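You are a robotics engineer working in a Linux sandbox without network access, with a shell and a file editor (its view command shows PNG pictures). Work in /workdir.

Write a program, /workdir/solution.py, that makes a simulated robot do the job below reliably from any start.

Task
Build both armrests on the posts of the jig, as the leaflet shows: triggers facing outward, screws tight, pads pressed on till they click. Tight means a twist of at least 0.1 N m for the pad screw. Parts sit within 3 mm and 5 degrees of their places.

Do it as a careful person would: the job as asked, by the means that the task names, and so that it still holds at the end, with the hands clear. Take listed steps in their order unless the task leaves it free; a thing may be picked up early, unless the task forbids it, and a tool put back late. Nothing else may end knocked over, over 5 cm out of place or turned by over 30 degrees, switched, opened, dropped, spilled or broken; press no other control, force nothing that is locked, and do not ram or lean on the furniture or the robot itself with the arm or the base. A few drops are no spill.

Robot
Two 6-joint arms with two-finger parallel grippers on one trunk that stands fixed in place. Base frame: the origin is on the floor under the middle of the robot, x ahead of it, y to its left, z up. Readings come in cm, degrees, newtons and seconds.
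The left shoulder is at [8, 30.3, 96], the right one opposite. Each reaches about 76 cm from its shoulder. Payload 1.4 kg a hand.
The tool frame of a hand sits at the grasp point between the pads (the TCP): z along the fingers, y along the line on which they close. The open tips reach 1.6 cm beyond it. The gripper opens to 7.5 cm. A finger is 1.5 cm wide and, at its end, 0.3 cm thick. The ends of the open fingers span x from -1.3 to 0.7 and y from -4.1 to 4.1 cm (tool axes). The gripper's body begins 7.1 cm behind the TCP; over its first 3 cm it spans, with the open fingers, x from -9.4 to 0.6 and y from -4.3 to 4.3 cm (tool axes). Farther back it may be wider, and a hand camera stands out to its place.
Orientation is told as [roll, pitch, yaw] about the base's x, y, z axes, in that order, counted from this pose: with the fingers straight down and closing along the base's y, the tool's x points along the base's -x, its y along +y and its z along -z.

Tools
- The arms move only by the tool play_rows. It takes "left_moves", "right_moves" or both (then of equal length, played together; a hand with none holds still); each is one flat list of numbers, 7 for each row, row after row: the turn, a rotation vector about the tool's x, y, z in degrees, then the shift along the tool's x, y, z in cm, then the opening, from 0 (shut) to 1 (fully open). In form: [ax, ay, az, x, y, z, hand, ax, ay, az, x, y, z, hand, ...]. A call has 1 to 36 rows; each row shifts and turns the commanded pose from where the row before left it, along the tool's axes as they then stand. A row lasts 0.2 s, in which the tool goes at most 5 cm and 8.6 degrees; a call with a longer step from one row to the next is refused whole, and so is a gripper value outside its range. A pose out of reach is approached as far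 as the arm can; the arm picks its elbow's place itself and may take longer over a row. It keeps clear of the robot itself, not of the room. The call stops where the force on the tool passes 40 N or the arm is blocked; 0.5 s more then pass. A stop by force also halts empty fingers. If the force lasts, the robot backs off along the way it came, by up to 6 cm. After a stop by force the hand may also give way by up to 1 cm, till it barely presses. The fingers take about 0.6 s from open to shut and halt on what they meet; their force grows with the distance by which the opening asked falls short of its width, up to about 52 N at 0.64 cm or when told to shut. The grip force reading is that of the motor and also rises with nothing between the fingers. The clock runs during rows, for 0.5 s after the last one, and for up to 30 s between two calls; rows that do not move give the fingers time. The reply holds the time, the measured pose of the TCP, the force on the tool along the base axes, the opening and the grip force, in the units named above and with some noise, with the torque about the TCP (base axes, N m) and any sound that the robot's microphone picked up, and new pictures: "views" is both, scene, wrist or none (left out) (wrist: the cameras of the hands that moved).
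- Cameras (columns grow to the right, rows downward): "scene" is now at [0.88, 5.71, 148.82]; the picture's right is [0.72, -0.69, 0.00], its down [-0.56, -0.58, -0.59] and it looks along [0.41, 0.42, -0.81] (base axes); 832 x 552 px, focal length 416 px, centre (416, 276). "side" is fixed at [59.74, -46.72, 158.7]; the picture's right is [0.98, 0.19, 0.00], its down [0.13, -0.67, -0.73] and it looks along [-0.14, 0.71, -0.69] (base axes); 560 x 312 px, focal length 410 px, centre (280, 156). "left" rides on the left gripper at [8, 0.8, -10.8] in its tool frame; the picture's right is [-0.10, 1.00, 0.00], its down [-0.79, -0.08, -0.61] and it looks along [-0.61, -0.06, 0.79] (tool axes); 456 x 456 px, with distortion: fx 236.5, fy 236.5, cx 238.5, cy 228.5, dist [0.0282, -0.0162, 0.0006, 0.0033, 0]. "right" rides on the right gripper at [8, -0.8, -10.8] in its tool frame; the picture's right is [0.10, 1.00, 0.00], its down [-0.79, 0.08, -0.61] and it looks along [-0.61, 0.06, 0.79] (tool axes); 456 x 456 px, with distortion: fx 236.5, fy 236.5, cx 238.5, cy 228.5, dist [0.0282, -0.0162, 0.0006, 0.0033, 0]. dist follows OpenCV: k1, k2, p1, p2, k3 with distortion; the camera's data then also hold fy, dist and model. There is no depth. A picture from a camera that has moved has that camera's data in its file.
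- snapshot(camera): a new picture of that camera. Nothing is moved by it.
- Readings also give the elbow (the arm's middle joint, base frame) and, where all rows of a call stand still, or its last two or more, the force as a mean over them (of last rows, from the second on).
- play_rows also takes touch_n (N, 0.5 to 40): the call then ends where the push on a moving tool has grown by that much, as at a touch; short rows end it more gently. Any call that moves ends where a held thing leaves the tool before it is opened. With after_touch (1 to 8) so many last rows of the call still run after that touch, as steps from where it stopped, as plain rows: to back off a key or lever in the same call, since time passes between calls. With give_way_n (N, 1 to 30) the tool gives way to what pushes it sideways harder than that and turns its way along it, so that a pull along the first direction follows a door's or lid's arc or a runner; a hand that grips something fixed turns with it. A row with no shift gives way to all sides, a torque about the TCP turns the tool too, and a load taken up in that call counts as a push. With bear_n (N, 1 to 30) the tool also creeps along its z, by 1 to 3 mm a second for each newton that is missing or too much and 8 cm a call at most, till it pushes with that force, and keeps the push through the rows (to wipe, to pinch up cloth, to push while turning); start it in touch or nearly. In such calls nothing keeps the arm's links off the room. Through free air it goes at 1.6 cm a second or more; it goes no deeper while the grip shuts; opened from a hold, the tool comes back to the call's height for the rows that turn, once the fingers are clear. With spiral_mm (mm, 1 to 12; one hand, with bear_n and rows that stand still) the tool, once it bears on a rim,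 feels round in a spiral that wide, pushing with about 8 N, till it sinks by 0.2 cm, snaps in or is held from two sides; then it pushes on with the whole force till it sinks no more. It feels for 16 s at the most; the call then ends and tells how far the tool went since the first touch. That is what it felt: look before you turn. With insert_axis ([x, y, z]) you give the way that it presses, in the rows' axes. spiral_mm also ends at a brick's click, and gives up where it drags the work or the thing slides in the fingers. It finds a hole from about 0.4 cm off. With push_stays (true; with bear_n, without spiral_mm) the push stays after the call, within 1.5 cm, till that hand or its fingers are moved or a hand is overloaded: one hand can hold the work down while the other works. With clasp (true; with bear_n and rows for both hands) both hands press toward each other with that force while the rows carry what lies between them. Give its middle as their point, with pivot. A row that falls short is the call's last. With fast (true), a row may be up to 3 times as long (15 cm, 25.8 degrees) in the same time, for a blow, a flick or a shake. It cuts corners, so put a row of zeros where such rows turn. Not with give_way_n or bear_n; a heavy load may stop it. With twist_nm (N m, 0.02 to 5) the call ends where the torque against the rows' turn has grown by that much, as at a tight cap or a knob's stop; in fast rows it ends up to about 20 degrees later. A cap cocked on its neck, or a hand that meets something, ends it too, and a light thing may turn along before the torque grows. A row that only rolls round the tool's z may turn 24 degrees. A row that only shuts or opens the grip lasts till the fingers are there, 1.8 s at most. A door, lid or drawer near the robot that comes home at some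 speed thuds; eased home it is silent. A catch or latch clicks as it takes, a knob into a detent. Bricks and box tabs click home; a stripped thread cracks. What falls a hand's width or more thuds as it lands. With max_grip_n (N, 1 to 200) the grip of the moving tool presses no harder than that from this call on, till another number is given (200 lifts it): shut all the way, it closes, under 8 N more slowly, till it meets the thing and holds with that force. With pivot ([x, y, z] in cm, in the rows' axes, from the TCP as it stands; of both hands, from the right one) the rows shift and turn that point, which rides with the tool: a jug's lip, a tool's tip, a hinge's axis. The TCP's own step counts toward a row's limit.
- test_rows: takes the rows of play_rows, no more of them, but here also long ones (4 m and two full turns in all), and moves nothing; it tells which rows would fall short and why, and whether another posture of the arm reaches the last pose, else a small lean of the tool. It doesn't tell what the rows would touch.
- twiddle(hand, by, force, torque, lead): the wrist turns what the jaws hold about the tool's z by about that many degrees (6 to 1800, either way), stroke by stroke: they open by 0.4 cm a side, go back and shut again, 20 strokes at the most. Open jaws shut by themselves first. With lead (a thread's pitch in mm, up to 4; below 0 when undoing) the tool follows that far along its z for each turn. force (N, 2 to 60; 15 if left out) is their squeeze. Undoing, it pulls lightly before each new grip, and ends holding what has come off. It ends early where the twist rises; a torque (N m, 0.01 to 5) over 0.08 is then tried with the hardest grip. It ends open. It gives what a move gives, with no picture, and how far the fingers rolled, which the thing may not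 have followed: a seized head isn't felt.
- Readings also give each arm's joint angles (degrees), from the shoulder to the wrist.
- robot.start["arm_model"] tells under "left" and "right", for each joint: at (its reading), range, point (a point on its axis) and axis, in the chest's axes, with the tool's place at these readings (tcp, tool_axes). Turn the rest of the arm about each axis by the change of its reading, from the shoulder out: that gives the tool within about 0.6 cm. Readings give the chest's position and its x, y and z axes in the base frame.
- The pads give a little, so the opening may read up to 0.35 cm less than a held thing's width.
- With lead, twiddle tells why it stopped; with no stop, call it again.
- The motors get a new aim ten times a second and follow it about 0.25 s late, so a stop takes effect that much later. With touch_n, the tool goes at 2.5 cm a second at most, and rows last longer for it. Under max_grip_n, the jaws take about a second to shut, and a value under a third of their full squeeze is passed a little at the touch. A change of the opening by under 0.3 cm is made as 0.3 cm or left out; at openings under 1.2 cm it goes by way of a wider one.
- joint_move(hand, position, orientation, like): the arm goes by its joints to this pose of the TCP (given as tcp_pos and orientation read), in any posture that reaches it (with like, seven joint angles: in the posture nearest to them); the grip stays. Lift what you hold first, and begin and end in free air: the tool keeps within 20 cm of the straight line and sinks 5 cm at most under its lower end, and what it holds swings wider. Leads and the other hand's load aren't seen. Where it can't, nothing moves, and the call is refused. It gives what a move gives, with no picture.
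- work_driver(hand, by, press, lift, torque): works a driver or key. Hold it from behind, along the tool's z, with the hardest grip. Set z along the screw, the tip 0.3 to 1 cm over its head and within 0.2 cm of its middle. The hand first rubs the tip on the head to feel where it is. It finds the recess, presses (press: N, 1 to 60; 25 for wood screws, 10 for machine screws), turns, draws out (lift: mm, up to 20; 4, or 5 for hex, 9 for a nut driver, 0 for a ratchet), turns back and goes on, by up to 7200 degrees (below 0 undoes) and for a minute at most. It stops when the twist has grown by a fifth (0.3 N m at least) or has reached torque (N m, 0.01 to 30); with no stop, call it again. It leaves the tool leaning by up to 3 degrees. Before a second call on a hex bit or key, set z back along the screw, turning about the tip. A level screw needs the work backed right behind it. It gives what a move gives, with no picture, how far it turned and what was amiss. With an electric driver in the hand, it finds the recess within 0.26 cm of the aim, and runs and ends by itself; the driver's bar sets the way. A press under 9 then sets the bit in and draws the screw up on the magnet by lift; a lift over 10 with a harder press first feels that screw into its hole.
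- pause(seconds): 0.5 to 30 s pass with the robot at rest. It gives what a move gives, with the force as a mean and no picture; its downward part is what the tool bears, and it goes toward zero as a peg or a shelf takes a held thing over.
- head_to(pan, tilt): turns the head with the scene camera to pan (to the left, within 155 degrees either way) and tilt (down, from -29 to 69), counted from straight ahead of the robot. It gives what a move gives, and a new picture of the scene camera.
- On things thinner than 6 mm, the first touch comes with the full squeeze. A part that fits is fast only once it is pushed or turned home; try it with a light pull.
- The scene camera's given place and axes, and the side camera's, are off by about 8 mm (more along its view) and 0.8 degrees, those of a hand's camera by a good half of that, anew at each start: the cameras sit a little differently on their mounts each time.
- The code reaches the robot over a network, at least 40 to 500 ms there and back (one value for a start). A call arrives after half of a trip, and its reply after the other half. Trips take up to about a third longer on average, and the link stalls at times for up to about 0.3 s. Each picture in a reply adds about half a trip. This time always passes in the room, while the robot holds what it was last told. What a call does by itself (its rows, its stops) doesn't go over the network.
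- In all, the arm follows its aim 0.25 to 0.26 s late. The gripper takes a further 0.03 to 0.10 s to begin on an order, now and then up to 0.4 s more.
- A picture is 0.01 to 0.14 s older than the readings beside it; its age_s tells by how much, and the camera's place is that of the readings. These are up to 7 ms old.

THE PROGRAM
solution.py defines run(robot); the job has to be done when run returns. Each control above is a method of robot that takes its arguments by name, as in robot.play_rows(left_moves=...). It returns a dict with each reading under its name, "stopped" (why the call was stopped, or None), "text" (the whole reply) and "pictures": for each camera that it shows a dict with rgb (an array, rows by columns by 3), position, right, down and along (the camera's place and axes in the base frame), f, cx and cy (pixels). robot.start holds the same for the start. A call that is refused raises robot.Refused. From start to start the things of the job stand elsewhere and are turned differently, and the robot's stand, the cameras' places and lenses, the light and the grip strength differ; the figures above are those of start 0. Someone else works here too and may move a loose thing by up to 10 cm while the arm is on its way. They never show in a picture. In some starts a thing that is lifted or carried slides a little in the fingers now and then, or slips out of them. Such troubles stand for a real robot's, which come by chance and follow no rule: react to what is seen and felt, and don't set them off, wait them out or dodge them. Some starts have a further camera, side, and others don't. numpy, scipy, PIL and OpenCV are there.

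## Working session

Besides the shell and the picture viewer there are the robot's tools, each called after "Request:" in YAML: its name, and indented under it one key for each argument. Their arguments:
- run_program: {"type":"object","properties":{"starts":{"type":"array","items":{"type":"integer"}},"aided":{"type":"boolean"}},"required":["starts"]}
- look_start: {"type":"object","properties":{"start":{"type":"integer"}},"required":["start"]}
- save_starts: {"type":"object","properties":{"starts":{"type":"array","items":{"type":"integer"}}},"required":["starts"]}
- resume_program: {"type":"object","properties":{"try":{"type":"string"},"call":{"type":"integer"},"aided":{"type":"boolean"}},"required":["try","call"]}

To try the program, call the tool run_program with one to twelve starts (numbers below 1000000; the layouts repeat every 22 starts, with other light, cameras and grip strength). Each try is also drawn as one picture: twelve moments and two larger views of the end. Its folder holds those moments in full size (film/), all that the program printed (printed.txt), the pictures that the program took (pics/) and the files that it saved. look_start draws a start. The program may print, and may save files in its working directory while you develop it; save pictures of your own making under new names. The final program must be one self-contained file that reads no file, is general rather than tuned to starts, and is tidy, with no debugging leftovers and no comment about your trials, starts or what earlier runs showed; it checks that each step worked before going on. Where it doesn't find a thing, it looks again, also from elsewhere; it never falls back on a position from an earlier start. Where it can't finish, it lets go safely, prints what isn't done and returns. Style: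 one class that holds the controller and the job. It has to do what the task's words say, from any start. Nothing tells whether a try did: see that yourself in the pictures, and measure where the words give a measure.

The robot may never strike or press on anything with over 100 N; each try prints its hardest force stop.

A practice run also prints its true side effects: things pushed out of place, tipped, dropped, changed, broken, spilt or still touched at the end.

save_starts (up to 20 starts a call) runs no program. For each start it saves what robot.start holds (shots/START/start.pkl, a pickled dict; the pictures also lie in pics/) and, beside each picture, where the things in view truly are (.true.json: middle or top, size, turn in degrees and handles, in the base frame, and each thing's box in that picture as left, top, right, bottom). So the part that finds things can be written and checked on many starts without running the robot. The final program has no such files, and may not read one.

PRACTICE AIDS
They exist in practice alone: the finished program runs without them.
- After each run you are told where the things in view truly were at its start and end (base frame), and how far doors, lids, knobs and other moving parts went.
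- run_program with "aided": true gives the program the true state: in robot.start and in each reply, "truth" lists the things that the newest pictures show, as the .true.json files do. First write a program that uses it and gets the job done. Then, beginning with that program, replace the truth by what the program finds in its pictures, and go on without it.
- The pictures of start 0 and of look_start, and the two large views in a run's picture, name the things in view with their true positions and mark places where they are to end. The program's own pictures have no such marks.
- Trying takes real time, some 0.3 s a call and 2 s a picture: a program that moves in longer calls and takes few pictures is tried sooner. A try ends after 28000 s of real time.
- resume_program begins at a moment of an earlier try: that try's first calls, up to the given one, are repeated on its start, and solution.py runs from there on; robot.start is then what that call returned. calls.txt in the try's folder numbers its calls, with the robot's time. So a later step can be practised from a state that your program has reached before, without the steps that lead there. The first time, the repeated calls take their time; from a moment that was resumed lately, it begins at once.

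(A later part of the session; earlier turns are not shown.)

```bash
cd /workdir; cat src/d_look.py
```

```text
    # ------------------------------------------------------------ looking

    def robot_bodies(self):
        """Both arms as they stand now; returns the hands by name, and all parts that can hide something."""
        hands, parts = {}, []
        for arm in self.arms.values():
            poses = link_poses(arm, self.joints(arm))
            hand = hands[arm.name] = body('palm', poses[3], sigma=HAND_DOUBT)
            parts += [hand, body('camera', np.eye(4), hand)] + finger_bodies(hand, arm.width)
            parts += [body(kind, pose) for kind, pose in zip(('upper arm', 'forearm', 'wrist'), poses)]
        return hands, parts

    def views(self, *arms):
        """What the cameras of these hands see now."""
        hands, parts = self.robot_bodies()
        found = []
        for arm in arms:
            picture = self.reply.get('pictures', {}).get(arm.name) or self.call('snapshot', camera=arm.name)['pictures'][arm.name]
            hand = hands[arm.name]
            view = make_view(picture, body('block', arm.mount, hand), [p for p in parts if p.kind != 'camera' or p.parent is not hand])
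            view.hand, view.arm = hand, arm
            found.append(view)
        return found

    def head_view(self, pan, tilt):
        picture = self.call('head_to', pan=float(pan), tilt=float(tilt))['pictures']['scene']
        return make_view(picture, body('block', picture_pose(picture)), self.robot_bodies()[1])

    def viewpoints(self, arm, target, near, far, gap=2.0, clear=True, count=3000):
        """Joint angles from which the hand's camera looks at a point, and the ways from the point to the camera."""
        random = self.random.uniform
        outward = np.degrees(np.arctan2(target[1] - 30 * arm.side, target[0] - 6))
        tools = (rot(Z, outward + random(-50, 50, count)) @ rot(Y, random(-85, 30, count)) @ rot(X, random(-45, 45, count))
                 @ FINGERS_DOWN @ rot(Z, random(-110, 110, count)))
        rays = unit(np.c_[random(-0.25, 0.25, count), random(-0.5, -0.3, count), np.ones(count)]) * random(near, far, (count, 1))
        cameras = tools @ arm.mount
        tools[:, :3, 3] = target - cameras[:, :3, 3] - (cameras[:, :3, :3] @ rays[..., None])[..., 0]
        q = inverse(arm, tools)
        q = q[(joint_room(q) > 2) & (q[:, 2] > 34) & (altitude(tools) > self.headroom())]
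        eyes = (forward(arm, q) @ arm.mount)[:, :3, 3]
        if clear:
            hands, parts = self.robot_bodies()
            partner = [(part, 0.2) for part in parts if hands[self.other(arm).name] in lineage(part)]
            free = ~hidden(eyes, target, partner + [(thing, -0.05) for thing in self.things if thing.kind not in SHINY])
            q, eyes = q[free], eyes[free]
        q, eyes = q[:450], eyes[:450]
        gaps = [self.clearance(arm, q[k:k + 150], max(arm.width, arm.opening)) for k in range(0, len(q), 150)]
        free = np.concatenate(gaps + [[]]) > gap
        return q[free], eyes[free] - target

    def go_and_look(self, arm, goal):
        self.travel(arm, goal, hold=3, views='wrist')
        if abs(arm.last_move.goal - self.joints(arm))[:3].max() > 1.2:
            # A late arm may still have been on its way when the picture was taken.
            self.call('pause', seconds=1)
        return self.views(arm)[0]

    def trust(self, arm, hand):
        """Till its next long move, reckon the arm's pose from where a fit has found its hand."""
        arm.base = world(hand) @ inv(hand.pose) @ arm.base

    def astir(self, arm):
        return abs(self.joints(arm) - PARKED).max() > 8

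    def park(self, *arms):
        """Swing arms out of the way; where one hems the other in, that one goes first."""
        arms = list(filter(self.astir, arms))
        if arms and self.apart(arms[0], self.joints(arms[0]), self.joints(self.other(arms[0]))) < 8 and not self.route(arms[0], PARKED, 20):
            arms = [self.other(arms[0]), arms[0]]
        for arm in arms:
            self.travel(arm, PARKED)

    # ------------------------------------------------------------ the bench

    def find_jig(self, view):
        """The jig in a picture, starting from its red clamp; None if it isn't there."""
        best, least = None, 0.6
        for spots in patches(view, (view.colour[..., 0] > 0.7) & (view.colour[..., 1] > -0.2), 40, TABLE + 2.5):
            centre = spots.mean(0)
            _, spread, axes = np.linalg.svd(spots - centre, full_matrices=False)
            length, width = spread[:2] * np.sqrt(12 / len(spots))
            if 5 < length < 12 and 1.5 < width < 4.5 and norm(centre[:2]) < 95:
                ahead = axes[0] * np.sign(axes[0] @ centre)
                jig = body('jig', flat(*centre[:2], np.degrees(np.arctan2(ahead[1], ahead[0]))), sigma=[2, 2, 2, 3, 3, 6])
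                seen, share = fit([(view, jig)], [jig], (10, 8, 6, 4, 3, 2, 2), 6)[0]
                if seen > 150 and share > least:
                    best, least = jig, share
        return best

    def set_up(self):
        """Find the jig and the driver, and note what stands round the working area."""
        self.things = [zone(np.eye(4), (10, 100, -100, 100, 0, TABLE + 10))]
        self.park(*self.arms.values())
        pan, tilt = self.robot.start['head pan, tilt']
        for turn in (0, 25, -25, 50, -50):
            view = self.head_view(pan + turn, tilt)
            jig = self.find_jig(view)
            if jig:
                break
        else:
            raise Trouble('the jig was not found')
        eye, seen = world(view.camera)[:3, 3], world(jig)
        centre = eye + (seen[:3, 3] - eye) * (TABLE - eye[2]) / (seen[2, 3] - eye[2])
        self.jig = body('jig', flat(*centre[:2], yaw_of(seen)))
        self.things += [self.jig, zone(self.jig.pose, *SURROUNDINGS)]
        self.find_leaflet(self.find_driver())
        self.calibrate()
        del self.things[0]
        grid = np.array(list(itertools.product(*(np.arange(*span, 2.0) for span in WORKING_AREA.T), [0.4])))
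        cells = apply(self.jig.pose, grid)
        self.cells = cells[(from_shoulder(cells) < 76) & (cells[:, 0] > 17)]
        self.posts = [Record(side=side, parts={}, plan={}, driven={}, tight=set()) for side in (1, -1)]
        for post, kind in itertools.product(self.posts, ('column', 'plate')):
            seat = self.seats(kind, post)[0]
            post.plan[kind] = body(kind, seat.host.pose @ seat.offset)

    def overview(self):
        """The head camera's view of the working area, set true by the jig."""
        self.park(*self.arms.values())
        x, y = self.jig.pose[:2, 3]
        view = self.head_view(np.degrees(np.arctan2(y, x)) + self.random.uniform(-6, 6), 55)
        view.camera.sigma = 0.8
        fit([(view, self.jig)], self.things, (8, 6, 4, 3, 2, 2), 8)
        accept(view.camera)
        view.camera.sigma = None
        return view

    def find_leaflet(self, view):
        """Keep the arms off the leaflet, which leans back from the line where its white meets the mat."""
        white = (abs(view.colour - [0.17, 0.14, 0.45]) < [0.08, 0.09, 0.4]).all(-1)
        spots = apply(inv(self.jig.pose), np.vstack(patches(view, white, 600, TABLE) + [np.zeros((0, 3))]))
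        spots, lines = spots[(abs(spots[:, :2] - [25, 18]) < [19, 30]).all(1)], [(50, 0, 13, 16, 16)]
        for yaw in range(-18, 19) if len(spots) else ():
            ahead, along, _ = (spots @ rot(Z, yaw)[:3, :3]).T
            foot = np.percentile(ahead, 0.5)
            lines.append(((ahead < foot + 1).sum(), yaw, foot, *np.percentile(along[ahead < foot + 2], [1, 99])))
        _, yaw, foot, right, left = max(lines)
        self.note('leaflet', np.array(max(lines)), left - right)
        ends = min(right, left - LEAFLET_WIDTH) - 1.5, max(left, right + LEAFLET_WIDTH) + 1.5
        self.things.append(zone(self.jig.pose @ rot(Z, yaw) @ shift(foot - 0.7) @ rot(Y, 18), (0, 20, *ends, -5, 30)))

    def find_driver(self):
        """Find the driver in its holder; returns the view that showed it."""
        for _ in range(3):
            view = self.overview()
            for spots in patches(view, (view.colour[..., 1] > 0.55) & (view.colour[..., 0] < 0), 150, TABLE + 17.5):
                if norm(spots.mean(0) - self.jig.pose[:3, 3]) < 45:
                    foot = body('block', flat(*spots.mean(0)[:2], yaw_of(self.jig.pose)), sigma=[2, 2, 0.05, 0.1, 0.1, 2])
                    pair = [body('driver', DRIVER_STOWED, foot), body('holder', np.eye(4), foot)]
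                    if fit([(view, item) for item in pair], pair, (8, 6, 4, 3, 2, 2), 5)[:, 1].min() > 0.6:
                        self.driver, self.holder = (body(item.kind, world(item)) for item in pair)
                        self.things += [self.driver, self.holder]
                        return view
        raise Trouble('the electric driver was not found')

    # ------------------------------------------------------------ calibration

    def calibrate(self):
        """Learn where the arms and their cameras truly are, from pictures of the jig and of the fingers."""
        records, guess = [], np.zeros(len(CALIBRATION_DOUBT))
        for arm in self.arms.values():
            self.park(self.other(arm))
            options, rays = self.viewpoints(arm, apply(self.jig.pose, [-3, 0, 3]), 22, 40, 3)
            rays, novelty, taken, fingers = unit(rays), 0, 0, []
            for opening in (7.5, 6, 4.5, 3.2) * 4:
                k = np.argmax((novelty if taken else rays[:, 2]) - 0.0015 * norm(options - self.joints(arm)))
                change = np.minimum(norm(rays - rays[k]), 0.6) + 0.003 * np.minimum(norm(options - options[k]), 100)
                novelty = np.minimum(novelty, change) if taken else change
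                arm.opening = opening
                view = self.go_and_look(arm, inverse(arm, forward(Record(side=arm.side, base=arm.base), options[k])))
                if len(fingers) < 4:
                    fingers.append((view, arm.width))
                    self.place_camera(arm, fingers)
                jig = self.sight_jig(view)
                if jig:
                    records.append(Record(arm=arm, read=arm.read, slack=arm.slack / arm.backlash.clip(1e-6), seen=inv(world(view.camera)) @ world(jig),
                                          weight=np.linalg.cholesky(np.linalg.inv(jig.covariance + np.diag(VIEW_NOISE) ** 2)).T))
                    guess = self.solve_calibration(records, guess)
                    taken += 1
                else:
                    rays[k, 2] = -9
                if taken == 10:
                    break
            if taken < 5:
                raise Trouble('the %s camera could not be calibrated' % arm.name)

    def place_camera(self, arm, pictures):
        """Find where a hand's camera sits from pictures of its fingers, given as (view, opening)."""
        results = []
        for x, y in sorted(itertools.product((0, -0.6, 0.6), repeat=2), key=norm):
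            camera = body('block', arm.given_mount @ shift(x, y), sigma=[0.4, 0.4, 0.7, 0.3, 0.3, 0.3])
            views = [Record(**{**vars(view), 'camera': camera, 'robot_parts': finger_bodies(None, width)}) for view, width in pictures]
            share = fit([(view, finger) for view in views for finger in view.robot_parts[:2]], [], (6, 4, 3, 2, 2), 6)[:, 1].mean()
            results.append((share, world(camera)))
            if share > 0.9:
                break
        arm.given_mount = max(results, key=first)[1]
        self.note('camera', len(results), max(results, key=first)[0], arm.given_mount[:3, 3])

    def sight_jig(self, view):
        """The jig as a hand's camera sees it, though the camera's pose be some degrees off; None if it can't be made out."""
        clamp, nudge = apply(self.jig.pose, [0, 0, 2.3]), np.zeros(3)
        red = patches(view, (view.colour[..., 0] > 0.7) & (view.colour[..., 1] > -0.2), 150, clamp[2])
        red = [spots for spots in red if norm(spots.mean(0) - clamp) < 7]
        if red:
            nudge = np.vstack(red).mean(0) - clamp
        for offset, turn, slide in ((0, 0, 8), (1, 0, 10), (1, 4, 10), (1, -4, 10), (1, 0, 20), (1, 8, 14), (1, -8, 14)):
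            jig = body('jig', shift(*offset * nudge) @ self.jig.pose @ rot(Z, turn), sigma=[2, 2, 2, 4, 4, 4])
            seen, share = fit([(view, jig)], [jig], (10, 8, 6, 4, 3, 2, 2), slide)[0]
            if seen > 150 and share > 0.72:
                return jig
        return None

    def solve_calibration(self, records, guess):
        """Fit joint offsets, shoulders and camera mounts so that all sightings put the jig in one place."""
        def models(x):
            away = self.jig.pose @ inv(self.jig.pose @ flat(*x[:3], 0))
            for arm, p in zip(self.arms.values(), x[3:].reshape(2, -1)):
                yield arm, Record(side=arm.side, offset=p[:6], base=away @ arm.nominal.base @ from_step(SHOULDER_SAG + p[6:12]),
                                  mount=arm.given_mount @ from_step(p[12:18]), backlash=BACKLASH + [p[18], 0, 0, 0, 0, 0])

        def misses(x):
            found = [x / CALIBRATION_DOUBT]
            for arm, model in models(x):
                own = [(r.read + model.offset + r.slack * model.backlash, r.seen, r.weight) for r in records if r.arm is arm]
                if own:
                    q, seen, weights = map(np.array, zip(*own))
                    found.append((weights @ to_step(inv(self.jig.pose) @ forward(model, q) @ model.mount @ seen)[..., None]).ravel())
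            return np.concatenate(found)

        best = least_squares(misses, guess, loss='soft_l1', f_scale=2, x_scale=CALIBRATION_DOUBT, max_nfev=15).x
        for arm, model in models(best):
            vars(arm).update(vars(model), usual_base=model.base, backlash=abs(model.backlash))
        return best

    # ------------------------------------------------------------ loose parts

    def loose(self, kind):
        return [thing for thing in self.things if thing.kind == kind and thing.loose]

    def forget(self, thing):
        self.things = [other for other in self.things if other is not thing]
        if thing.sure:
            self.last_seen, self.counted = thing.pose[:3, 3], False
            self.mislaid.add(thing.kind)

    def candidates(self, view, kind, known, centre, reach):
        """The parts of a kind that a view shows round a place: for each its score, its pose and whether it is beyond doubt."""
        eye, found = world(view.camera)[:3, 3], []
        fixtures = self.obstacles([thing for thing in self.things if thing.kind != 'block'])
        for rests in [RESTS[kind]] + [[rest] for rest in FALLEN.get(kind, []) if kind in self.mislaid]:
            fallen = rests is not RESTS[kind]
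            for score, pose in detect(view, kind, known, centre, reach, 4 + 4 * (kind in SHINY), rests):
                place = apply(inv(self.jig.pose), pose[:3, 3])[:2]
                barred = pose[0, 3] < 17.5 and abs(pose[1, 3]) < 45 or box_gap(np.r_[pose[:2, 3], TABLE + 0.2, 0][None], *fixtures) < -0.5
                plain, share = bool(kind not in SHINY or norm(pose[:3, 3] - eye) < 32), 0
                good = score > (0.25 if plain or kind == 'spring' else 0.15) and not barred and (place == place.clip(*WORKING_AREA)).all()
                if good and plain:
                    pose, share = recognise(view, kind, pose, known)
                    least = (0.45, 1.03) if fallen and kind in SHINY else (0.68, 1.12) if fallen else (0.55, 1.12)
                    good = share > least[0] and score + share > least[1]
                if good:
                    sure = plain and score > 0.5 * (kind in ('plate', 'pad', 'trigger'))
                    found.append(Record(merit=score + share - 0.05 * fallen, score=score, kind=kind, pose=pose, sure=sure))
        found.sort(key=lambda part: -part.merit)
        return [part for k, part in enumerate(found) if not any(same_place(part, better) for better in found[:k])]

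    def take_stock(self, view, centre, reach):
        """Bring the list of loose parts up to date with what a view shows round a place; notes which of them it shows for sure."""
        view.hand.sigma, view.shown = None, []
        eye = world(view.camera)[:3, 3]
        earlier = [thing for thing in self.things if thing.loose and norm(thing.pose[:2, 3] - centre[:2]) < reach]
        known = [thing for thing in self.things if thing not in earlier]
        for kind in LOOKS:
            for part in self.candidates(view, kind, known, centre, reach):
                distance = norm(top_of(part) - eye)
                twin = min((t for t in earlier if t.kind == kind), key=lambda t: norm(top_of(t) - top_of(part)), default=None)
                if twin is None or not same_place(twin, part, 1.8):
                    twin = body(kind, part.pose)
                    twin.loose, twin.distance = True, np.inf
                    self.things.append(twin)
                else:
                    earlier.remove(twin)
                if distance < max(twin.distance, PARTS[kind].distance + 6):
                    orient(view, twin, part.pose, known)
                    twin.distance, twin.score = distance, part.score
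                twin.sure |= part.sure
                known.append(twin)
                view.shown += [twin] * part.sure
        for thing in earlier:
            middle = apply(thing.pose, [PARTS[thing.kind].middle])
            if in_view(view, middle, known)[0] and norm(middle[0] - eye) < (max(thing.distance + 10, 32) if thing.kind in SHINY else 150):
                if not thing.sure or likeness(view.colour[silhouettes(view, [thing], 0) > 0], thing.kind).mean() < 0.2:
                    self.forget(thing)
        for plate, small in itertools.product(self.loose('plate'), self.loose('screw') + self.loose('spring')):
            if plate.sure and (abs(apply(inv(plate.pose), top_of(small))[:2]) < FOOTPRINTS['plate'][:2]).all():
                self.forget(small)
        view.shown, view.hand.sigma = [thing for thing in view.shown if thing in self.things], HAND_DOUBT
        self.note('stock', centre[:2], [(t.kind[:3], *t.pose[:2, 3].round().astype(int).tolist(), round(t.score, 2)) for t in known if t.loose and (t in view.shown or reach > 20)])

    def survey(self):
        """Take stock of the whole working area with the head camera."""
        view = self.overview()
        view.hand = Record()
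        self.take_stock(view, apply(self.jig.pose, [-5, 0, 0]), 60)
        self.unseen = np.where(in_view(view, self.cells, self.things), 0.1, 1.0) + (norm((self.cells - self.last_seen)[:, :2]) < 13)

    def look_down(self, place, distance, steep=0.93):
        """A hand's view of a place from about a distance above; None if there is no way to one."""
        distance = max(distance, self.headroom() + 14)
        for extra in (0, 7, 15):
            options = []
            for arm in self.arms.values():
                if not arm.held:
                    q, rays = self.viewpoints(arm, place, distance - 3 + extra, distance + 3 + extra)
                    merits = np.minimum(unit(rays)[:, 2], steep) + 0.1 * np.sign(place[1]) * arm.side - 0.0007 * norm(q - self.joints(arm))
                    for spot in disc(*place, 1.2)[::4]:
                        covered = hidden(place + rays, spot, [(thing, 0) for thing in self.things if not thing.loose])
                        merits -= 0.12 * covered * (not covered.all())
                    for spot, ray in self.vain_looks:
                        merits -= 0.3 * (norm(spot - place) < 4) * np.maximum(1 - 2 * norm(unit(rays) - ray), 0)
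                    options += [(merit + self.random.uniform(0, 0.05), arm, goal) for merit, goal in zip(merits, q)]
            if options and (max(options, key=first)[0] > 0.5 or extra == 15):
                _, arm, goal = max(options, key=first)
                self.park(self.other(arm))
                arm.opening = FULL_OPENING
                return self.go_and_look(arm, goal)
        return None

    def look_elsewhere(self, view, place):
        """Let later looks at a place come from other sides than this view."""
        self.vain_looks.append((place, unit(world(view.camera)[:3, 3] - place)))

    def align(self, view):
        """Set a hand's view true by the jig and what is mounted on it."""
        fixed = [(view, thing) for thing in self.things if not thing.loose and thing.kind in ('jig', 'column', 'trigger', 'plate')]
        search(fixed, self.things, [view.hand], 3, 24)
        fit(fixed, self.things, (4, 3, 2, 2))

    def examine(self, place, distance):
        """Look down on a place from close by, and take stock there; returns the view, if there is a way to one."""
        self.unseen[norm(self.cells - place) < 10] *= 0.5
        view = self.look_down(place, distance)
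        if view:
            self.take_stock(view, place, 13)
            near = (norm(self.cells - place) < 12) & (norm(self.cells - world(view.camera)[:3, 3]) < 31)
            self.unseen[near & in_view(view, self.cells, self.things)] *= 0.05
        return view

    def look_at(self, thing):
        """See a loose thing anew from close by; returns the view and the thing, which is None if it is not there."""
        place = top_of(thing)
        for _ in range(1 + (thing.sure or thing.score > 0.4)):
            view = self.examine(place, PARTS[thing.kind].distance)
            seen = [other for other in view.shown if other.kind == thing.kind] if view else []
            if seen or not view:
                break
            self.look_elsewhere(view, place)
        if thing not in seen:
            self.forget(thing)
        return view, min(seen, key=lambda other: norm(other.pose[:3, 3] - place), default=None)

    def locate(self, kind, count, sweep=True):
        """Look about till so many loose parts of a kind are known for sure; returns whether they are."""
        while sum(thing.sure for thing in self.loose(kind)) < count:
            guesses = [thing for thing in self.loose(kind) if not thing.sure]
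            free = box_gap(np.c_[self.cells, np.zeros(len(self.cells))][:, None], *self.obstacles()) > 0.2
            hopes = (norm(self.cells[:, None] - self.cells) < 9) @ (self.unseen * free)
            if guesses:
                self.look_at(max(guesses, key=lambda thing: thing.score))
            elif sweep and hopes.max() > 1.2:
                self.examine(self.cells[(hopes * free).argmax()], 20)
            else:
                return False
        return True
```

```bash
cd /workdir; cat src/b2_models.py; sed -n 1,248p src/b1_shapes.py
```

```text
# ---------------------------------------------------------------- how things look: lists of convex pieces

def prism(x0, x1, y0, y1, z0, z1, corner=0.0, bevel=0.0):
    """Corners of a box with rounded upright edges and rounded rims."""
    arc = np.radians(np.linspace(0, 90, 6 if corner > 0.5 else 4 if corner else 1))
    rims = [(bevel * (1 - np.sin(a)), bevel * (1 - np.cos(a))) for a in np.radians([0, 30, 60, 90] if bevel else [0])]
    return np.array([[(x1 if sx > 0 else x0) - sx * (corner - (corner - inset) * np.cos(a)),
                      (y1 if sy > 0 else y0) - sy * (corner - (corner - inset) * np.sin(a)), z]
                     for rise, inset in rims for z in (z0 + rise, z1 - rise)
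                     for sx in (1, -1) for sy in (1, -1) for a in arc])


def disc(x, y, z, radius):
    a = np.linspace(0, 2 * np.pi, 24, endpoint=False)
    return np.c_[x + radius * np.cos(a), y + radius * np.sin(a), np.full(24, z)]


def rod(x, y, z0, z1, radius, top_radius=None):
    return np.vstack([disc(x, y, z0, radius), disc(x, y, z1, top_radius or radius)])


def piece(*corners, outline=True, solid=True):
    """A convex solid, or a flat mark on one. Solids hide what lies behind them."""
    points = np.vstack(corners)
    solid = solid and np.linalg.svd(points - points.mean(0), compute_uv=False)[2] > 1e-6
    planes = np.unique(ConvexHull(points).equations.round(4), axis=0) if solid else None
    centre = (points.min(0) + points.max(0)) / 2
    return Record(points=points, planes=planes, outline=outline, centre=centre, radius=norm(points - centre).max())


def slab(x0, x1, y0, y1, z0, z1, corner=0.0):
    """A box whose top face shows against its sides."""
    return [piece(prism(x0, x1, y0, y1, z0, z1, corner)), piece(prism(x0, x1, y0, y1, z1, z1, corner))]


def post_pieces(side):
    top = prism(-1.61, 1.61, 6.29, 7.71, 9.5, 9.5) * [1, side, 1]
    holes = [piece(disc(0, z, 7.92 * side, 0.22)[:, [0, 2, 1]]) for z in np.linspace(3.96, 8.38, 5)]
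    return [piece(prism(-1.8, 1.8, 6.1, 7.91, 1.96, 9.04) * [1, side, 1], top), piece(top)] + holes


def column_pieces():
    walls = [(-1.89, 1.89, 1.22, 4.79, 6, 8.4), (1.13, 1.89, 0.74, 1.3, 6, 8.4), (-1.89, -1.13, -0.1, 1.3, 6, 8.4), (-1.89, 1.89, -0.1, 1.3, 6, 6.8)]
    return ([piece(prism(-1.5, 1.5, -2.39, 2.39, 0, 6, 0.2)), piece(prism(-1.89, 1.89, -4.79, 4.79, 6, 8.4), solid=False),
             piece(prism(-1.13, 1.13, -1.22, 1.22, 8.4, 8.4)), piece(disc(0, 3.6, 8.4, 0.31)), piece(disc(0, -3.6, 8.4, 0.31))]
            + [piece(prism(*wall) * [1, side, 1], outline=False) for wall in walls for side in (1, -1)])


def finger_pieces():
    levels = [np.array([[0.61, 0, z], [0.61, thick, z], [back, inner, z], [back, inner + 0.26, z]])
              for z, thick, back, inner in [(1.47, 0.25, -0.43, 0), (1.14, 0.34, -0.8, 0), (-0.06, 0.55, -1.76, 0),
                                            (-1.26, 0.75, -2.87, 0.07), (-2.46, 1.23, -4.16, 0.19)]]
    return [piece(upper, lower, outline='rim') for upper, lower in zip(levels, levels[1:])]


PAD_TOP = prism(-2.77, 2.77, -10.01, 10.01, -1, PAD_HEIGHT, 1.79, 0.84)
SHINY = ('spring', 'screw')
MODELS = {
    'jig': (slab(-6, 6, -12.5, 12.5, 0.1, 1.35) + slab(-4, 4, -1.17, 1.17, 2.2, 2.65) + slab(-14.03, -11.02, -8, 8, 0, 1.55)
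            + [piece(prism(-2.15, 2.15, -7.9, 7.9, 1.5, 1.96)), piece(prism(-5.73, -4.46, -2.27, 2.27, 1.5, 1.5))]
            + [piece(disc(x, y, 1.47, 0.39)) for x in (-4.8, 4.8) for y in (-11.32, 11.32)]
            + [piece(disc(x, 0, 2.65, 0.39)) for x in (-3.1, 3.1)]
            + [piece(disc(-12.52, y, 1.55, 0.28)) for y in (-5.4, -1.8, 1.8, 5.4)] + post_pieces(1) + post_pieces(-1)),
    'column': column_pieces(),
    'trigger': slab(-2.43, -0.28, -1.19, 1.19, 0, 1.45) + [
        piece(prism(-0.28, 0.92, -0.68, 0.68, 0, 1.45)), piece(prism(0.92, 2.43, -1.18, 1.18, 0, 1.45, 0.25, 0.25)),
        piece(disc(-1.35, 0, 1.45, 0.65))],
    'spring': [piece(rod(0, 0, 0, 1.82, 0.59))],
    'plate': [piece(prism(-1.98, 1.98, -7, 7, 0, 0.2)), piece(prism(-1.98, -1.78, -7, 7, 0, 1.08)), piece(prism(1.78, 1.98, -7, 7, 0, 1.08)),
              piece(disc(0, 0, 0.2, 0.72)), piece(disc(0, 3.6, 0.2, 0.41)), piece(disc(0, -3.6, 0.2, 0.41))],
    'screw': [piece(rod(0, 0, 0, 0.32, 0.47), disc(0, 0, 0.44, 0.2), outline='rim'),
              piece(rod(0, 0, -1.25, 0, 0.245), disc(0, 0, -1.4, 0.13), outline='rim')],
    'pad': [piece(PAD_TOP[PAD_TOP[:, 2] > 1], prism(-2.77, 2.77, -10.01, 10.01, 0, 0, 1.79))],
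    'driver': [piece(prism(-2.1, 2.1, -2.09, 2.09, 11.4, 22, 0.59, 0.56)), piece(rod(0, 0, 8.77, 9.58, 0.68, 1.45), disc(0, 0, 11.4, 1.45)),
               piece(rod(0, 0, 0.89, 8.8, 0.32), disc(0, 0, 0.04, 0.07)),
               piece(prism(-2.91, -1.2, -0.38, 0.38, 9.99, 10.85)), piece(prism(1.2, 2.08, -0.38, 0.38, 9.99, 10.85))],
    'holder': slab(-3.24, 3.7, -13.71, 5.22, 0, 7.04) + [piece(disc(0, 0, 7.04, 0.37)), piece(rod(0, -8.5, 7.5, 19.6, 1.5), outline=False)],
    'block': [],
    'finger': finger_pieces(),
    'finger base': [piece(prism(-4.2, 0.7, 0, 1.3, -2.6, -2.6), prism(-7.4, 0.7, 0, 2.3, -4.6, -4.6), outline=False),
                    piece(prism(-9.6, 0.8, 0, 2.5, -6.4, -4.6), outline=False)],
    'palm': [piece(prism(-9.7, 0.9, -4.6, 4.6, -8.8, -5.2), outline=False), piece(rod(-4.4, 0, -20, -8.8, 3.2), outline=False)],
    'camera': [piece(prism(7, 10.4, -2.2, 2.2, -13.7, -10.3), outline=False), piece(prism(-2, 8, -1, 1, -12.7, -11.5), outline=False)],
    'upper arm': [piece(prism(-4.5, 4.5, -5.5, 5.5, -4, 31), outline=False)],
    'forearm': [piece(prism(-10, 0, -5, 5, -3, 8), prism(-9.5, -2.5, -4.5, 4.5, 8, 28), outline=False)],
    'wrist': [piece(prism(-4, 4, -4.5, 4.5, -3, 11), outline=False), piece(prism(-9.7, -4, -3, 3, 4.4, 10.4), outline=False)],
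}


# ---------------------------------------------------------------- what the arms must keep clear of

# Boxes (x0, x1, y0, y1, z0, z1) in the frame of each kind of thing.
BOXES = {
    'jig': [(-6, 6, -12.5, 12.5, 0, 1.5), (-4, 4, -1.2, 1.2, 0, 2.7), (-2.2, 2.2, -7.9, 7.9, 0, 2),
            (-1.8, 1.8, 6.1, 7.9, 0, 9.5), (-1.8, 1.8, -7.9, -6.1, 0, 9.5), (-14, -11, -8, 8, 0, 1.55)],
    'column': [(-1.6, 1.6, -2.5, 2.5, 0, 6), (-1.9, 1.9, -4.8, 4.8, 6, 8.4)],
    'trigger': [(-2.45, 2.45, -1.2, 1.2, 0, 1.55)],
    'spring': [(-0.55, 0.55, -0.55, 0.55, 0, 1.9)],
    'plate': [(-2, 2, -7, 7, 0, 0.2), (-2, -1.75, -7, 7, 0, 1.1), (1.75, 2, -7, 7, 0, 1.1)],
    'screw': [(-0.5, 0.5, -0.5, 0.5, 0, 0.4), (-0.27, 0.27, -0.27, 0.27, -1.4, 0)],
    'pad': [(-2.8, 2.8, -10, 10, 0, 2.8)],
    'driver': [(-2.1, 2.1, -2.1, 2.1, 11.4, 22), (-3, 1.4, -1.4, 1.4, 8.6, 11.4), (-0.3, 0.3, -0.3, 0.3, 0, 8.6)],
    'holder': [(-3.3, 3.7, -13.7, 5.2, 0, 7.1), (-1.7, 1.7, -10.2, -6.8, 7.1, 19.8)],
    'block': [(-1, 1, -1, 1, -1, 1)],
}


# In the frame of the jig: where parts may lie; the wall, the next bench, and the strip and the slats of the next job.
WORKING_AREA = np.array([[-48, -50], [22, 56]])
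SURROUNDINGS = [(27, 40, -100, 100, 0, 60), (-60, 40, 58, 100, 0, 24), (-14, 11, -47.4, -44.6, 0, 0.9), (-14.5, 14.5, -100, -49, 0, 2.9)]
STEPS = ['column', 'trigger', 'spring', 'plate', 'screw', 'pad']
FINGERTIPS, FINGER_ENDS = [0.1, 0, 1.1], [0.1, 0, 1.5]
PAD_HEIGHT, LEAFLET_WIDTH = 2.72, 42
SEARCH = [(0, 0)] * 4 + [(r * np.cos(a), r * np.sin(a)) for r, a in zip(0.04 * np.sqrt(np.arange(3, 13)), 2.4 * np.arange(10))]
NEARBY = [(0.3 * k ** 0.5 * np.cos(2.4 * k), 0.3 * k ** 0.5 * np.sin(2.4 * k)) for k in range(36)]
# How far a part may have swung (degrees) and slid down (cm) in the fingers, the likeliest first.
SLIPS = sorted(itertools.product(range(-36, 37, 12), (0, 0.7, 1.4, 2.1)), key=lambda slip: abs(slip[0]) + 8 * slip[1])[:22]
# Long parts turn when they are pushed: half their width and length, the radius of their corners, and heights at which to push.
FOOTPRINTS = {'pad': (2.8, 10, 2.2, (1.0, 2.0)), 'plate': (2, 7, 0.3, (0.4,))}
STROKE_LENGTHS = (4, 7, 10, 13)
DRIVER_STOWED = shift(z=0.6)


def box_beads(boxes, spacing=1.2):
    points = []
    for box in np.reshape(boxes, (-1, 3, 2)):
        axes = [np.linspace(a, b, int(2 + (b - a) / spacing)) for a, b in box]
        grid = np.array(list(itertools.product(*axes)))
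        points.append(grid[((grid == box[:, 0]) | (grid == box[:, 1])).sum(1) >= 2])
    points = np.vstack(points)
    return np.c_[points, np.zeros(len(points))]


def top_of(thing):
    """A point just over the middle of a part."""
    return np.r_[apply(thing.pose, PARTS[thing.kind].middle)[:2], place_beads(thing.pose, box_beads(BOXES[thing.kind]))[:, 2].max() + 0.1]


class Trouble(Exception):
    """A step did not work."""


SCREW_LYING = shift(z=0.48) @ rot(Y, 78)

# The ways in which a part can lie on the table, the usual one first, and the turn after which it looks the same.
RESTS = {
    'column': [(np.eye(4), 180)],
    'trigger': [(np.eye(4), 180)],
    'spring': [(np.eye(4), 1)],
    'plate': [(np.eye(4), 180)],
    'screw': [(shift(x=0.4) @ SCREW_LYING, 360), (shift(z=0.44) @ rot(Y, 180), 1)],
    'pad': [(np.eye(4), 180)],
}

# The ways in which a part can lie once it has fallen over.
FALLEN = {
    'column': [(shift(-4.5, 0, 1.5) @ rot(Y, 86.3), 360), (shift(0, 4.6, 2.22) @ rot(X, 68.2), 360), (shift(z=8.4) @ rot(Y, 180), 180)],
    'spring': [(shift(-0.9, 0, 0.59) @ rot(Y, 90), 180)],
}


def has_fallen(thing):
    return thing.kind in FALLEN and thing.pose[2, 2] < 0.7


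def astray(thing):
    """Whether a thing is a screw that lies loose in a mounted plate."""
    return thing.kind == 'screw' and thing.loose and thing.pose[2, 3] > TABLE + 5


def righted(thing):
    """The poses over a spot in which to let go of a fallen part, so that it is a step nearer to standing."""
    if thing.kind == 'spring':
        return [shift(z=0.15) @ rot(Y, lean) for lean in (-14, 14)]
    return [FALLEN['column'][0][0] if thing.pose[2, 2] < -0.5 else np.eye(4)]


def facts(count, middle, marks, entry, mouth=None, stand=0, aim=0.05, turn=1.2, rubs=(), play=0.3,
          weight=0, squeeze=30, distance=19, steep=0.3):
    """What is known of a kind of part.

    marks: the points that must come to their places, the leading one first
    entry, mouth, stand: heights over its seat at which it can first touch, meets its hole, and comes to rest
    aim, turn: how truly it has to be held there (cm, degrees)
    rubs: the radii within which it is rubbed about if it misses its hole
    play: how far beside its place it may be seen once it is let go
    weight, squeeze: in newtons
    distance: from how far a hand's camera sees it best
    steep: the sine of the angle from above at which its seat should be watched"""
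    mouth = mouth or entry
    return Record(**locals())


PARTS = {
    'column': facts(2, [0, 0, 5], [[0, 0, 0], [0, 0, 3]], 6.0, aim=0.07, weight=0.8, squeeze=200, distance=25),
    'trigger': facts(2, [0, 0, 0.7], [[-1.35, 0, 0], [-2.4, 0, 0], [0.5, 0, 0]], 1.62, aim=0.045, turn=0.8),
    'spring': facts(2, [0, 0, 0.9], [[0, 0, 0], [0, 0, 0.5]], 1.03, turn=5, rubs=(0.25, 0.35), squeeze=20),
    'plate': facts(2, [0, 0, 0.3], [[0, 0, 0.2], [0, 3.6, 0.2], [0, -3.6, 0.2]], 0.77, turn=0.5, weight=0.6, squeeze=40, distance=22),
    'screw': facts(4, [0, 0, -0.4], [[0, 0, -1.4], [0, 0, -0.8]], 1.4, 1.17, 0.68, turn=5, rubs=(0.33, 0.4, 0.5), play=0.5, distance=18, steep=0.65),
    'pad': facts(2, [0, 0, 1.3], [[0, 0, 0], [0, 7, 0], [0, -7, 0]], 1.1, aim=0.04, turn=0.3, play=0.55, weight=1.0, squeeze=40, distance=28),
    'driver': facts(1, [0, 0, 15], [[0, 0, 0], [0, 0, 4]], 6.5, 6.1, aim=0.1, turn=3, weight=4.0, squeeze=200, distance=26),
    'bit': facts(0, [0, 0, 15], [[0, 0, 0], [0, 0, 4]], 0.93, stand=0.62, aim=0.06, turn=5, steep=0.5),
    'holder': facts(0, [0, 0, 7], [[0, 0, 7]], 0),
}

# Height of each part's seat over the foot of the column (of a column: over the table), and the turns in which it fits there.
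SEATS = {'column': (3.5, [0]), 'trigger': (6.85, [0]), 'spring': (7.35, range(0, 360, 30)), 'plate': (8.4, [0, 180]),
         'screw': (8.6, range(0, 360, 10)), 'bit': (8.79, range(0, 360, 10)), 'pad': (0, [0, 180])}


def holes(post):
    """The places of the far and the near screw along the top of a post's column."""
    return -3.6 * post.side, 3.6 * post.side


def grasp(pose, width, cost=0.0, release=0.0, twists=(), approach=None):
    """A tool pose in the frame of a part.

    width: what the fingers meet
    release: how far over its seat they let go of the part
    twists: turns about the upright, in degrees, with which the fingers may also close; the part then turns into line
    approach: the tool's pose at the pick, if the part is to be let go in another"""
    approach, opening, squeeze = pose if approach is None else approach, width + 0.9, None
    return Record(**locals())


def screw_grasp(heading, tilt):
    """The fingers take a screw near the top of its head, so that they stay clear of the plate when it stands in its hole."""
    head = apply(SCREW_LYING, [0, 0, 0.34])[0]
    return inv(SCREW_LYING) @ pinch(head + 0.1 * np.cos(np.radians(heading)) * np.sin(np.radians(tilt)), 0, 0.06, heading, tilt)


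TILTS, STEEP_TILTS, ACROSS, ALL_ROUND = np.arange(-32, 51, 4.0), np.arange(-30, 66, 5.0), (90, -90), range(-180, 180, 15)

# Grasps with which a part can be put into its seat.
GRASPS = {
    'column': [grasp(pinch(0, y, 6.3, h, t), 3.8, 0.2 * (y * h > 0)) for y in (-2, 2) for h in ACROSS for t in TILTS],
    'trigger': [grasp(pinch(0, 0, 0.6, h, t), 4.9, release=1.15) for h in ACROSS for t in TILTS],
    'spring': [grasp(pinch(0, 0, 1.1, h, t), 1.2, release=0.4) for h in ALL_ROUND[::2] for t in TILTS[::2]],
    'plate': [grasp(pinch(0, y, 0.2, h, t), 4.0, 0.3 * abs(y)) for y in (-2, 0, 2) for h in ACROSS for t in TILTS],
    'screw': [grasp(screw_grasp(h, t), 0.95, release=0.78) for h in (0, 180) for t in np.arange(-48, 43, 3.0)],
    'pad': [grasp(pinch(0, y, 0.8, h, t), 5.4, 0.3 * abs(y)) for y in (-3, 0, 3) for h in ACROSS for t in TILTS],
    'driver': [grasp(pinch(0, 0, 11.7, 0, t), 4.2) for t in np.arange(56, 89, 2.0)],
}

# Grasps that only bring a part from an awkward place or pose to a better one on the table.
ROUGH_GRASPS = {
    'column': [grasp(pinch(0, y, 6.3, h, t), 3.8, 0.1 * abs(y), twists=(0, -15, 15, -30, 30, -40, 40))
               for y in (-3.3, -2, 2, 3.3) for h in ACROSS for t in STEEP_TILTS],
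    'trigger': [grasp(pinch(x, 0, 0.3, h, t), width, twists=(0, -15, 15, -30, 30))
                for x, h, width in ((-1.35, 0, 2.4), (-1.35, 180, 2.4), (0, 90, 4.9), (0, -90, 4.9)) for t in STEEP_TILTS],
    'spring': [grasp(pinch(0, 0, 0.7, 0, t), 1.2, twists=ALL_ROUND) for t in STEEP_TILTS],
    'plate': [grasp(pinch(0, y, 0.15, h, t), 4.0, 0.08 * abs(y), twists=(0, -15, 15, -25, 25, -35, 35))
              for y in (-6, -3, 0, 3, 6) for h in ACROSS for t in STEEP_TILTS],
    'screw': [grasp(inv(RESTS['screw'][0][0]) @ pinch(0.25, 0, 0.06, 0, t), 0.95, twists=ALL_ROUND) for t in STEEP_TILTS]
             + [grasp(inv(RESTS['screw'][0][0]) @ pinch(0, 0, 0.6, 0, t - 62), 0.5, twists=ALL_ROUND,
                      approach=inv(RESTS['screw'][1][0]) @ pinch(0, 0, 0.95, 0, t)) for t in (38, 46, 54)],
    'pad': [grasp(pinch(0, y, 0.5, h, t), 5.4, 0.08 * abs(y), twists=(0, -12, 12, -22, 22))
            for y in (-7, -5, -2.5, 0, 2.5, 5, 7) for h in ACROSS for t in STEEP_TILTS],
}


def side_grasps(heights, depth, width, tilts):
    """Grasps that reach so deep beyond a part's upright axis."""
    return [grasp(shift(z=z) @ rot(Z, h) @ rot(Y, -t) @ FINGERS_DOWN @ shift(-0.1, 0, depth - 1.5), width)
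            for z in heights for h in (0, 180) for t in tilts]


# Grasps for turning a fallen part back onto its feet.
TURNING_GRASPS = {
    'column': side_grasps([2], 0.4, 4.78, range(-260, -39, 5)) + side_grasps([3], 0.4, 4.78, range(-56, -43, 3)) + ROUGH_GRASPS['column'],
    'spring': side_grasps([0.9, 1.2], 0.05, 1.2, range(-180, 180, 4)),
}


def twisted_grasps(thing):
    """The rough grasps of a thing as it lies, each with all its twists."""
    for rough in ROUGH_GRASPS[thing.kind]:
        tool = thing.pose @ rough.approach
        tips = apply(tool, FINGERTIPS)
        if abs(tool[2, 1]) < 0.1 and tool[2, 2] < -0.3:
            for twist in rough.twists:
                angle, option = np.radians(abs(twist)), Record(**vars(rough))
                option.approach = inv(thing.pose) @ shift(*tips) @ rot(Z, twist) @ shift(*-tips) @ tool
                if thing.kind in SHINY:
                    span, cost = rough.width + 0.9 * (thing.kind == 'screw') * np.sin(angle), 0.3 * np.sin(angle)
                else:
                    span, cost = min(rough.width / np.cos(angle) + 1.6 * np.tan(angle), FULL_OPENING - 0.9), 1.4 * angle
                if thing.kind == 'screw' and thing.pose[2, 2] > 0 and np.sin(angle) > 0.75:
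                    # Pinched from end to end, a screw would shoot away: the fingers take the rim of its head.
                    option.pose = option.approach = inv(thing.pose) @ shift(z=0.44) @ thing.pose @ option.approach
                    option.squeeze, cost = 10, 0.7 + astray(thing)
                option.opening, option.cost = round(span + 0.9, 1), rough.cost + cost
                yield option


def shoved(kind, starts, ways):
    """The poses, counted from where it lies, that a long part goes through as a fingertip slides from each start along its way (x + iy)."""
    width, length, radius, _ = FOOTPRINTS[kind]
    spread = (width ** 2 + length ** 2) / 3.8
    place, turn, poses = np.zeros(len(starts), complex), np.zeros(len(starts)), []
    for share in np.linspace(0, 1, 40):
        tip, way = (starts + share * ways - place) * np.exp(-1j * turn), ways * np.exp(-1j * turn)
        inward = tip.real.clip(radius - width, width - radius) + 1j * tip.imag.clip(radius - length, length - radius) - tip
        normal = np.exp(1j * np.angle(inward))
        sticking = way - 1j * tip * (tip.conj() * way).imag / (spread + abs(tip) ** 2)
        force = normal * np.exp(1j * np.angle(sticking / normal).clip(-0.38, 0.38))
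        spin = (tip.conj() * force).imag / spread
        rate = np.maximum(radius + 0.4 - abs(inward), 0) / ((force + 1j * spin * tip) / normal).real
        place, turn = place + rate * force * np.exp(1j * turn), turn + rate * spin
        poses.append(flat(place.real, place.imag, np.degrees(turn), 0))
    return np.swapaxes(poses[::3], 0, 1)


def strokes(thing, margin):
    """Strokes that begin so far beside a part and move it: for each its first spot, its way, and the poses that the part goes through."""
    if thing.kind in FOOTPRINTS:
        width, length, _, heights = FOOTPRINTS[thing.kind]
        rim = [(side * (width + margin) + 1j * y, -side) for side in (1, -1) for y in np.linspace(1.5 - length, length - 1.5, 7)]
        rim += [(x + 1j * end * (length + margin), -1j * end) for end in (1, -1) for x in (1.2 - width, 0, width - 1.2)]
        starts, ways = np.transpose([(start, inward * np.exp(1j * angle) * span)
                                     for (start, inward), angle, span in itertools.product(rim, np.linspace(-1, 1, 7), STROKE_LENGTHS)])
        for (start, way, poses), height in itertools.product(zip(starts, ways, shoved(thing.kind, starts, ways)), heights):
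            yield apply(thing.pose, [start.real, start.imag, height]), thing.pose[:3, :2] @ [way.real, way.imag], thing.pose @ poses
    else:
        middle, points = top_of(thing), apply(thing.pose, box_beads(BOXES[thing.kind])[:, :3])
        for heading, span in itertools.product(ALL_ROUND, STROKE_LENGTHS):
            along = rot(Z, heading)[:3, 0]
            back = ((middle - points[points[:, 2] < TABLE + 1.5]) @ along).max() + 0.9 * margin
            poses = shift(*np.outer(along, np.linspace(0, span, 14))) @ thing.pose
            yield np.r_[(middle - back * along)[:2], TABLE + 0.4], (span + 0.5) * along, poses


def from_shoulder(points):
    """How far points lie from the nearer shoulder, seen from above."""
    return np.hypot(points[..., 0] - 6, abs(points[..., 1]) - 30)
```

```bash
cd /workdir; for d in runs/100_* runs/096_*; do echo $d $(stat -c %y $d/printed.txt | cut -c12-19) $(stat -c %y $(ls $d/pics/*.png | head -1) | cut -c12-19) $(tail -1 $d/calls.txt | cut -c1-60); done; cat hk.py | head -60; cat x23.py; cat dev.json; cat stub_dev.py
```

```text
runs/100_start212 08:12:59 00:00:00 789 2207.2 s play_rows
runs/100_start213 08:43:11 00:00:00 1781 4241.2 s play_rows
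runs/100_start214 08:14:22 00:00:00 827 2320.3 s play_rows
runs/100_start215 08:16:45 00:00:00 890 2521.0 s play_rows
runs/100_start216 08:21:40 00:00:00 988 2868.7 s play_rows
runs/100_start217 08:16:42 00:00:00 929 2803.9 s play_rows
runs/100_start218 08:11:52 00:00:00 825 2243.5 s play_rows
runs/100_start219 08:17:38 00:00:00 932 2564.0 s play_rows
runs/100_start220 08:31:02 00:00:00 394 2084.6 s play_rows
runs/100_start221 08:09:03 00:00:00 776 2057.9 s play_rows
runs/100_start222 08:17:51 00:00:00 885 2645.9 s play_rows
runs/100_start223 08:09:29 00:00:00 790 2116.0 s play_rows
runs/096_start200 05:46:32 00:00:00 883 2423.6 s play_rows
runs/096_start201 05:40:31 00:00:00 802 2001.2 s play_rows
runs/096_start202 06:29:18 00:00:00 1479 4440.9 s head_to
runs/096_start203 05:39:53 00:00:00 721 1899.0 s play_rows
runs/096_start204 05:54:26 00:00:00 983 2995.0 s play_rows
runs/096_start205 05:42:16 00:00:00 806 2140.3 s play_rows
runs/096_start206 05:47:01 00:00:00 851 2405.7 s play_rows
runs/096_start207 05:46:22 00:00:00 857 2360.4 s play_rows
runs/096_start208 05:48:00 00:00:00 889 2501.4 s play_rows
runs/096_start209 05:43:17 00:00:00 791 2242.2 s play_rows
runs/096_start210 05:44:09 00:00:00 840 2300.9 s play_rows
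runs/096_start211 05:51:45 00:00:00 932 2759.2 s play_rows
from devb import *
def load(f):
    D=Dev.__new__(Dev);vars(D).update(pickle.load(open(f,'rb')));D.note=lambda *a,**k:None;vars(D).setdefault('vain_looks',[]);vars(D).setdefault('unsure',None);[vars(t).setdefault('votes',0) for t in D.things];return D
if __name__=='__main__':
  for f in ['runs/070_start88/state_pads.pkl']+sorted(glob.glob('runs/069_start66/state_*.pkl'))[-4:-2]:
    D=load(f);print(f)
    for t in D.things:
        if t.kind in('pad','driver','holder','jig') : print(' ',t.kind,t.pose[:3,3],round(float(yaw_of(t.pose))),from_shoulder(apply(t.pose,box_beads(BOXES[t.kind])[:,:3])).min().round(1))
    print(D.lacking('screw'),[p.tight for p in D.posts])
post=[p for p in D.posts if p.side==1][0];far,hole=holes(post)
seat=post.parts[far].seat
place=seat.host.pose@seat.offset
def truth(tag):
    D.note(tag);D.tell('screw',place[:3,3]);D.tell('column',place[:3,3]);D.tell('plate',place[:3,3])
def attempt(f):
    try: D.free_hands();f()
    except Trouble as e: D.note('XT',e);D.counted=False
for p in D.posts: p.tight|={h for h in holes(p) if not (p is post and h==far)}
attempt(D.tighten);truth('TIGHTENED');D.checkpoint('tight')
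plain=D.pick
def lower(arm,thing,grasp):
    vars(D).pop('pick');thing.pose=shift(z=-0.62)@thing.pose;return plain(arm,thing,grasp)
D.pick=lower
D.leaning=post.parts[far];D.unsure=(D.arms['left'],post.parts[far])
attempt(D.check_seat);truth('LIFTED');vars(D).pop('pick',None)
if D.unsure: attempt(D.check_seat)
truth('AFTER');D.checkpoint('lifted')
post.tight.discard(hole)
def beside(arm,seat):
    vars(D).pop('set_bit');D.approach(arm,seat)
    D.hover(arm,seat,seat.part.mouth,(0.0,0.52),lowest=0.2);height=D.miss(arm,seat)[2]
    D.probe(arm,D.tip(arm),height-seat.part.stand+0.15,height-seat.part.entry-0.1);D.measure(arm);D.note('BESIDE',D.miss(arm,seat))
D.set_bit=beside
for k in range(9):
    if hole in post.tight: break
    name,action=D.to_do()[0];D.note('STEP',name)
    attempt(action)
    if 'set_bit' not in vars(D): truth('NOW');D.checkpoint('k%d'%k)
{"real":1100,"troubles":8,"exp":"x23.py"}
import sys;sys.path.insert(0,'/workdir')
from full import run
```

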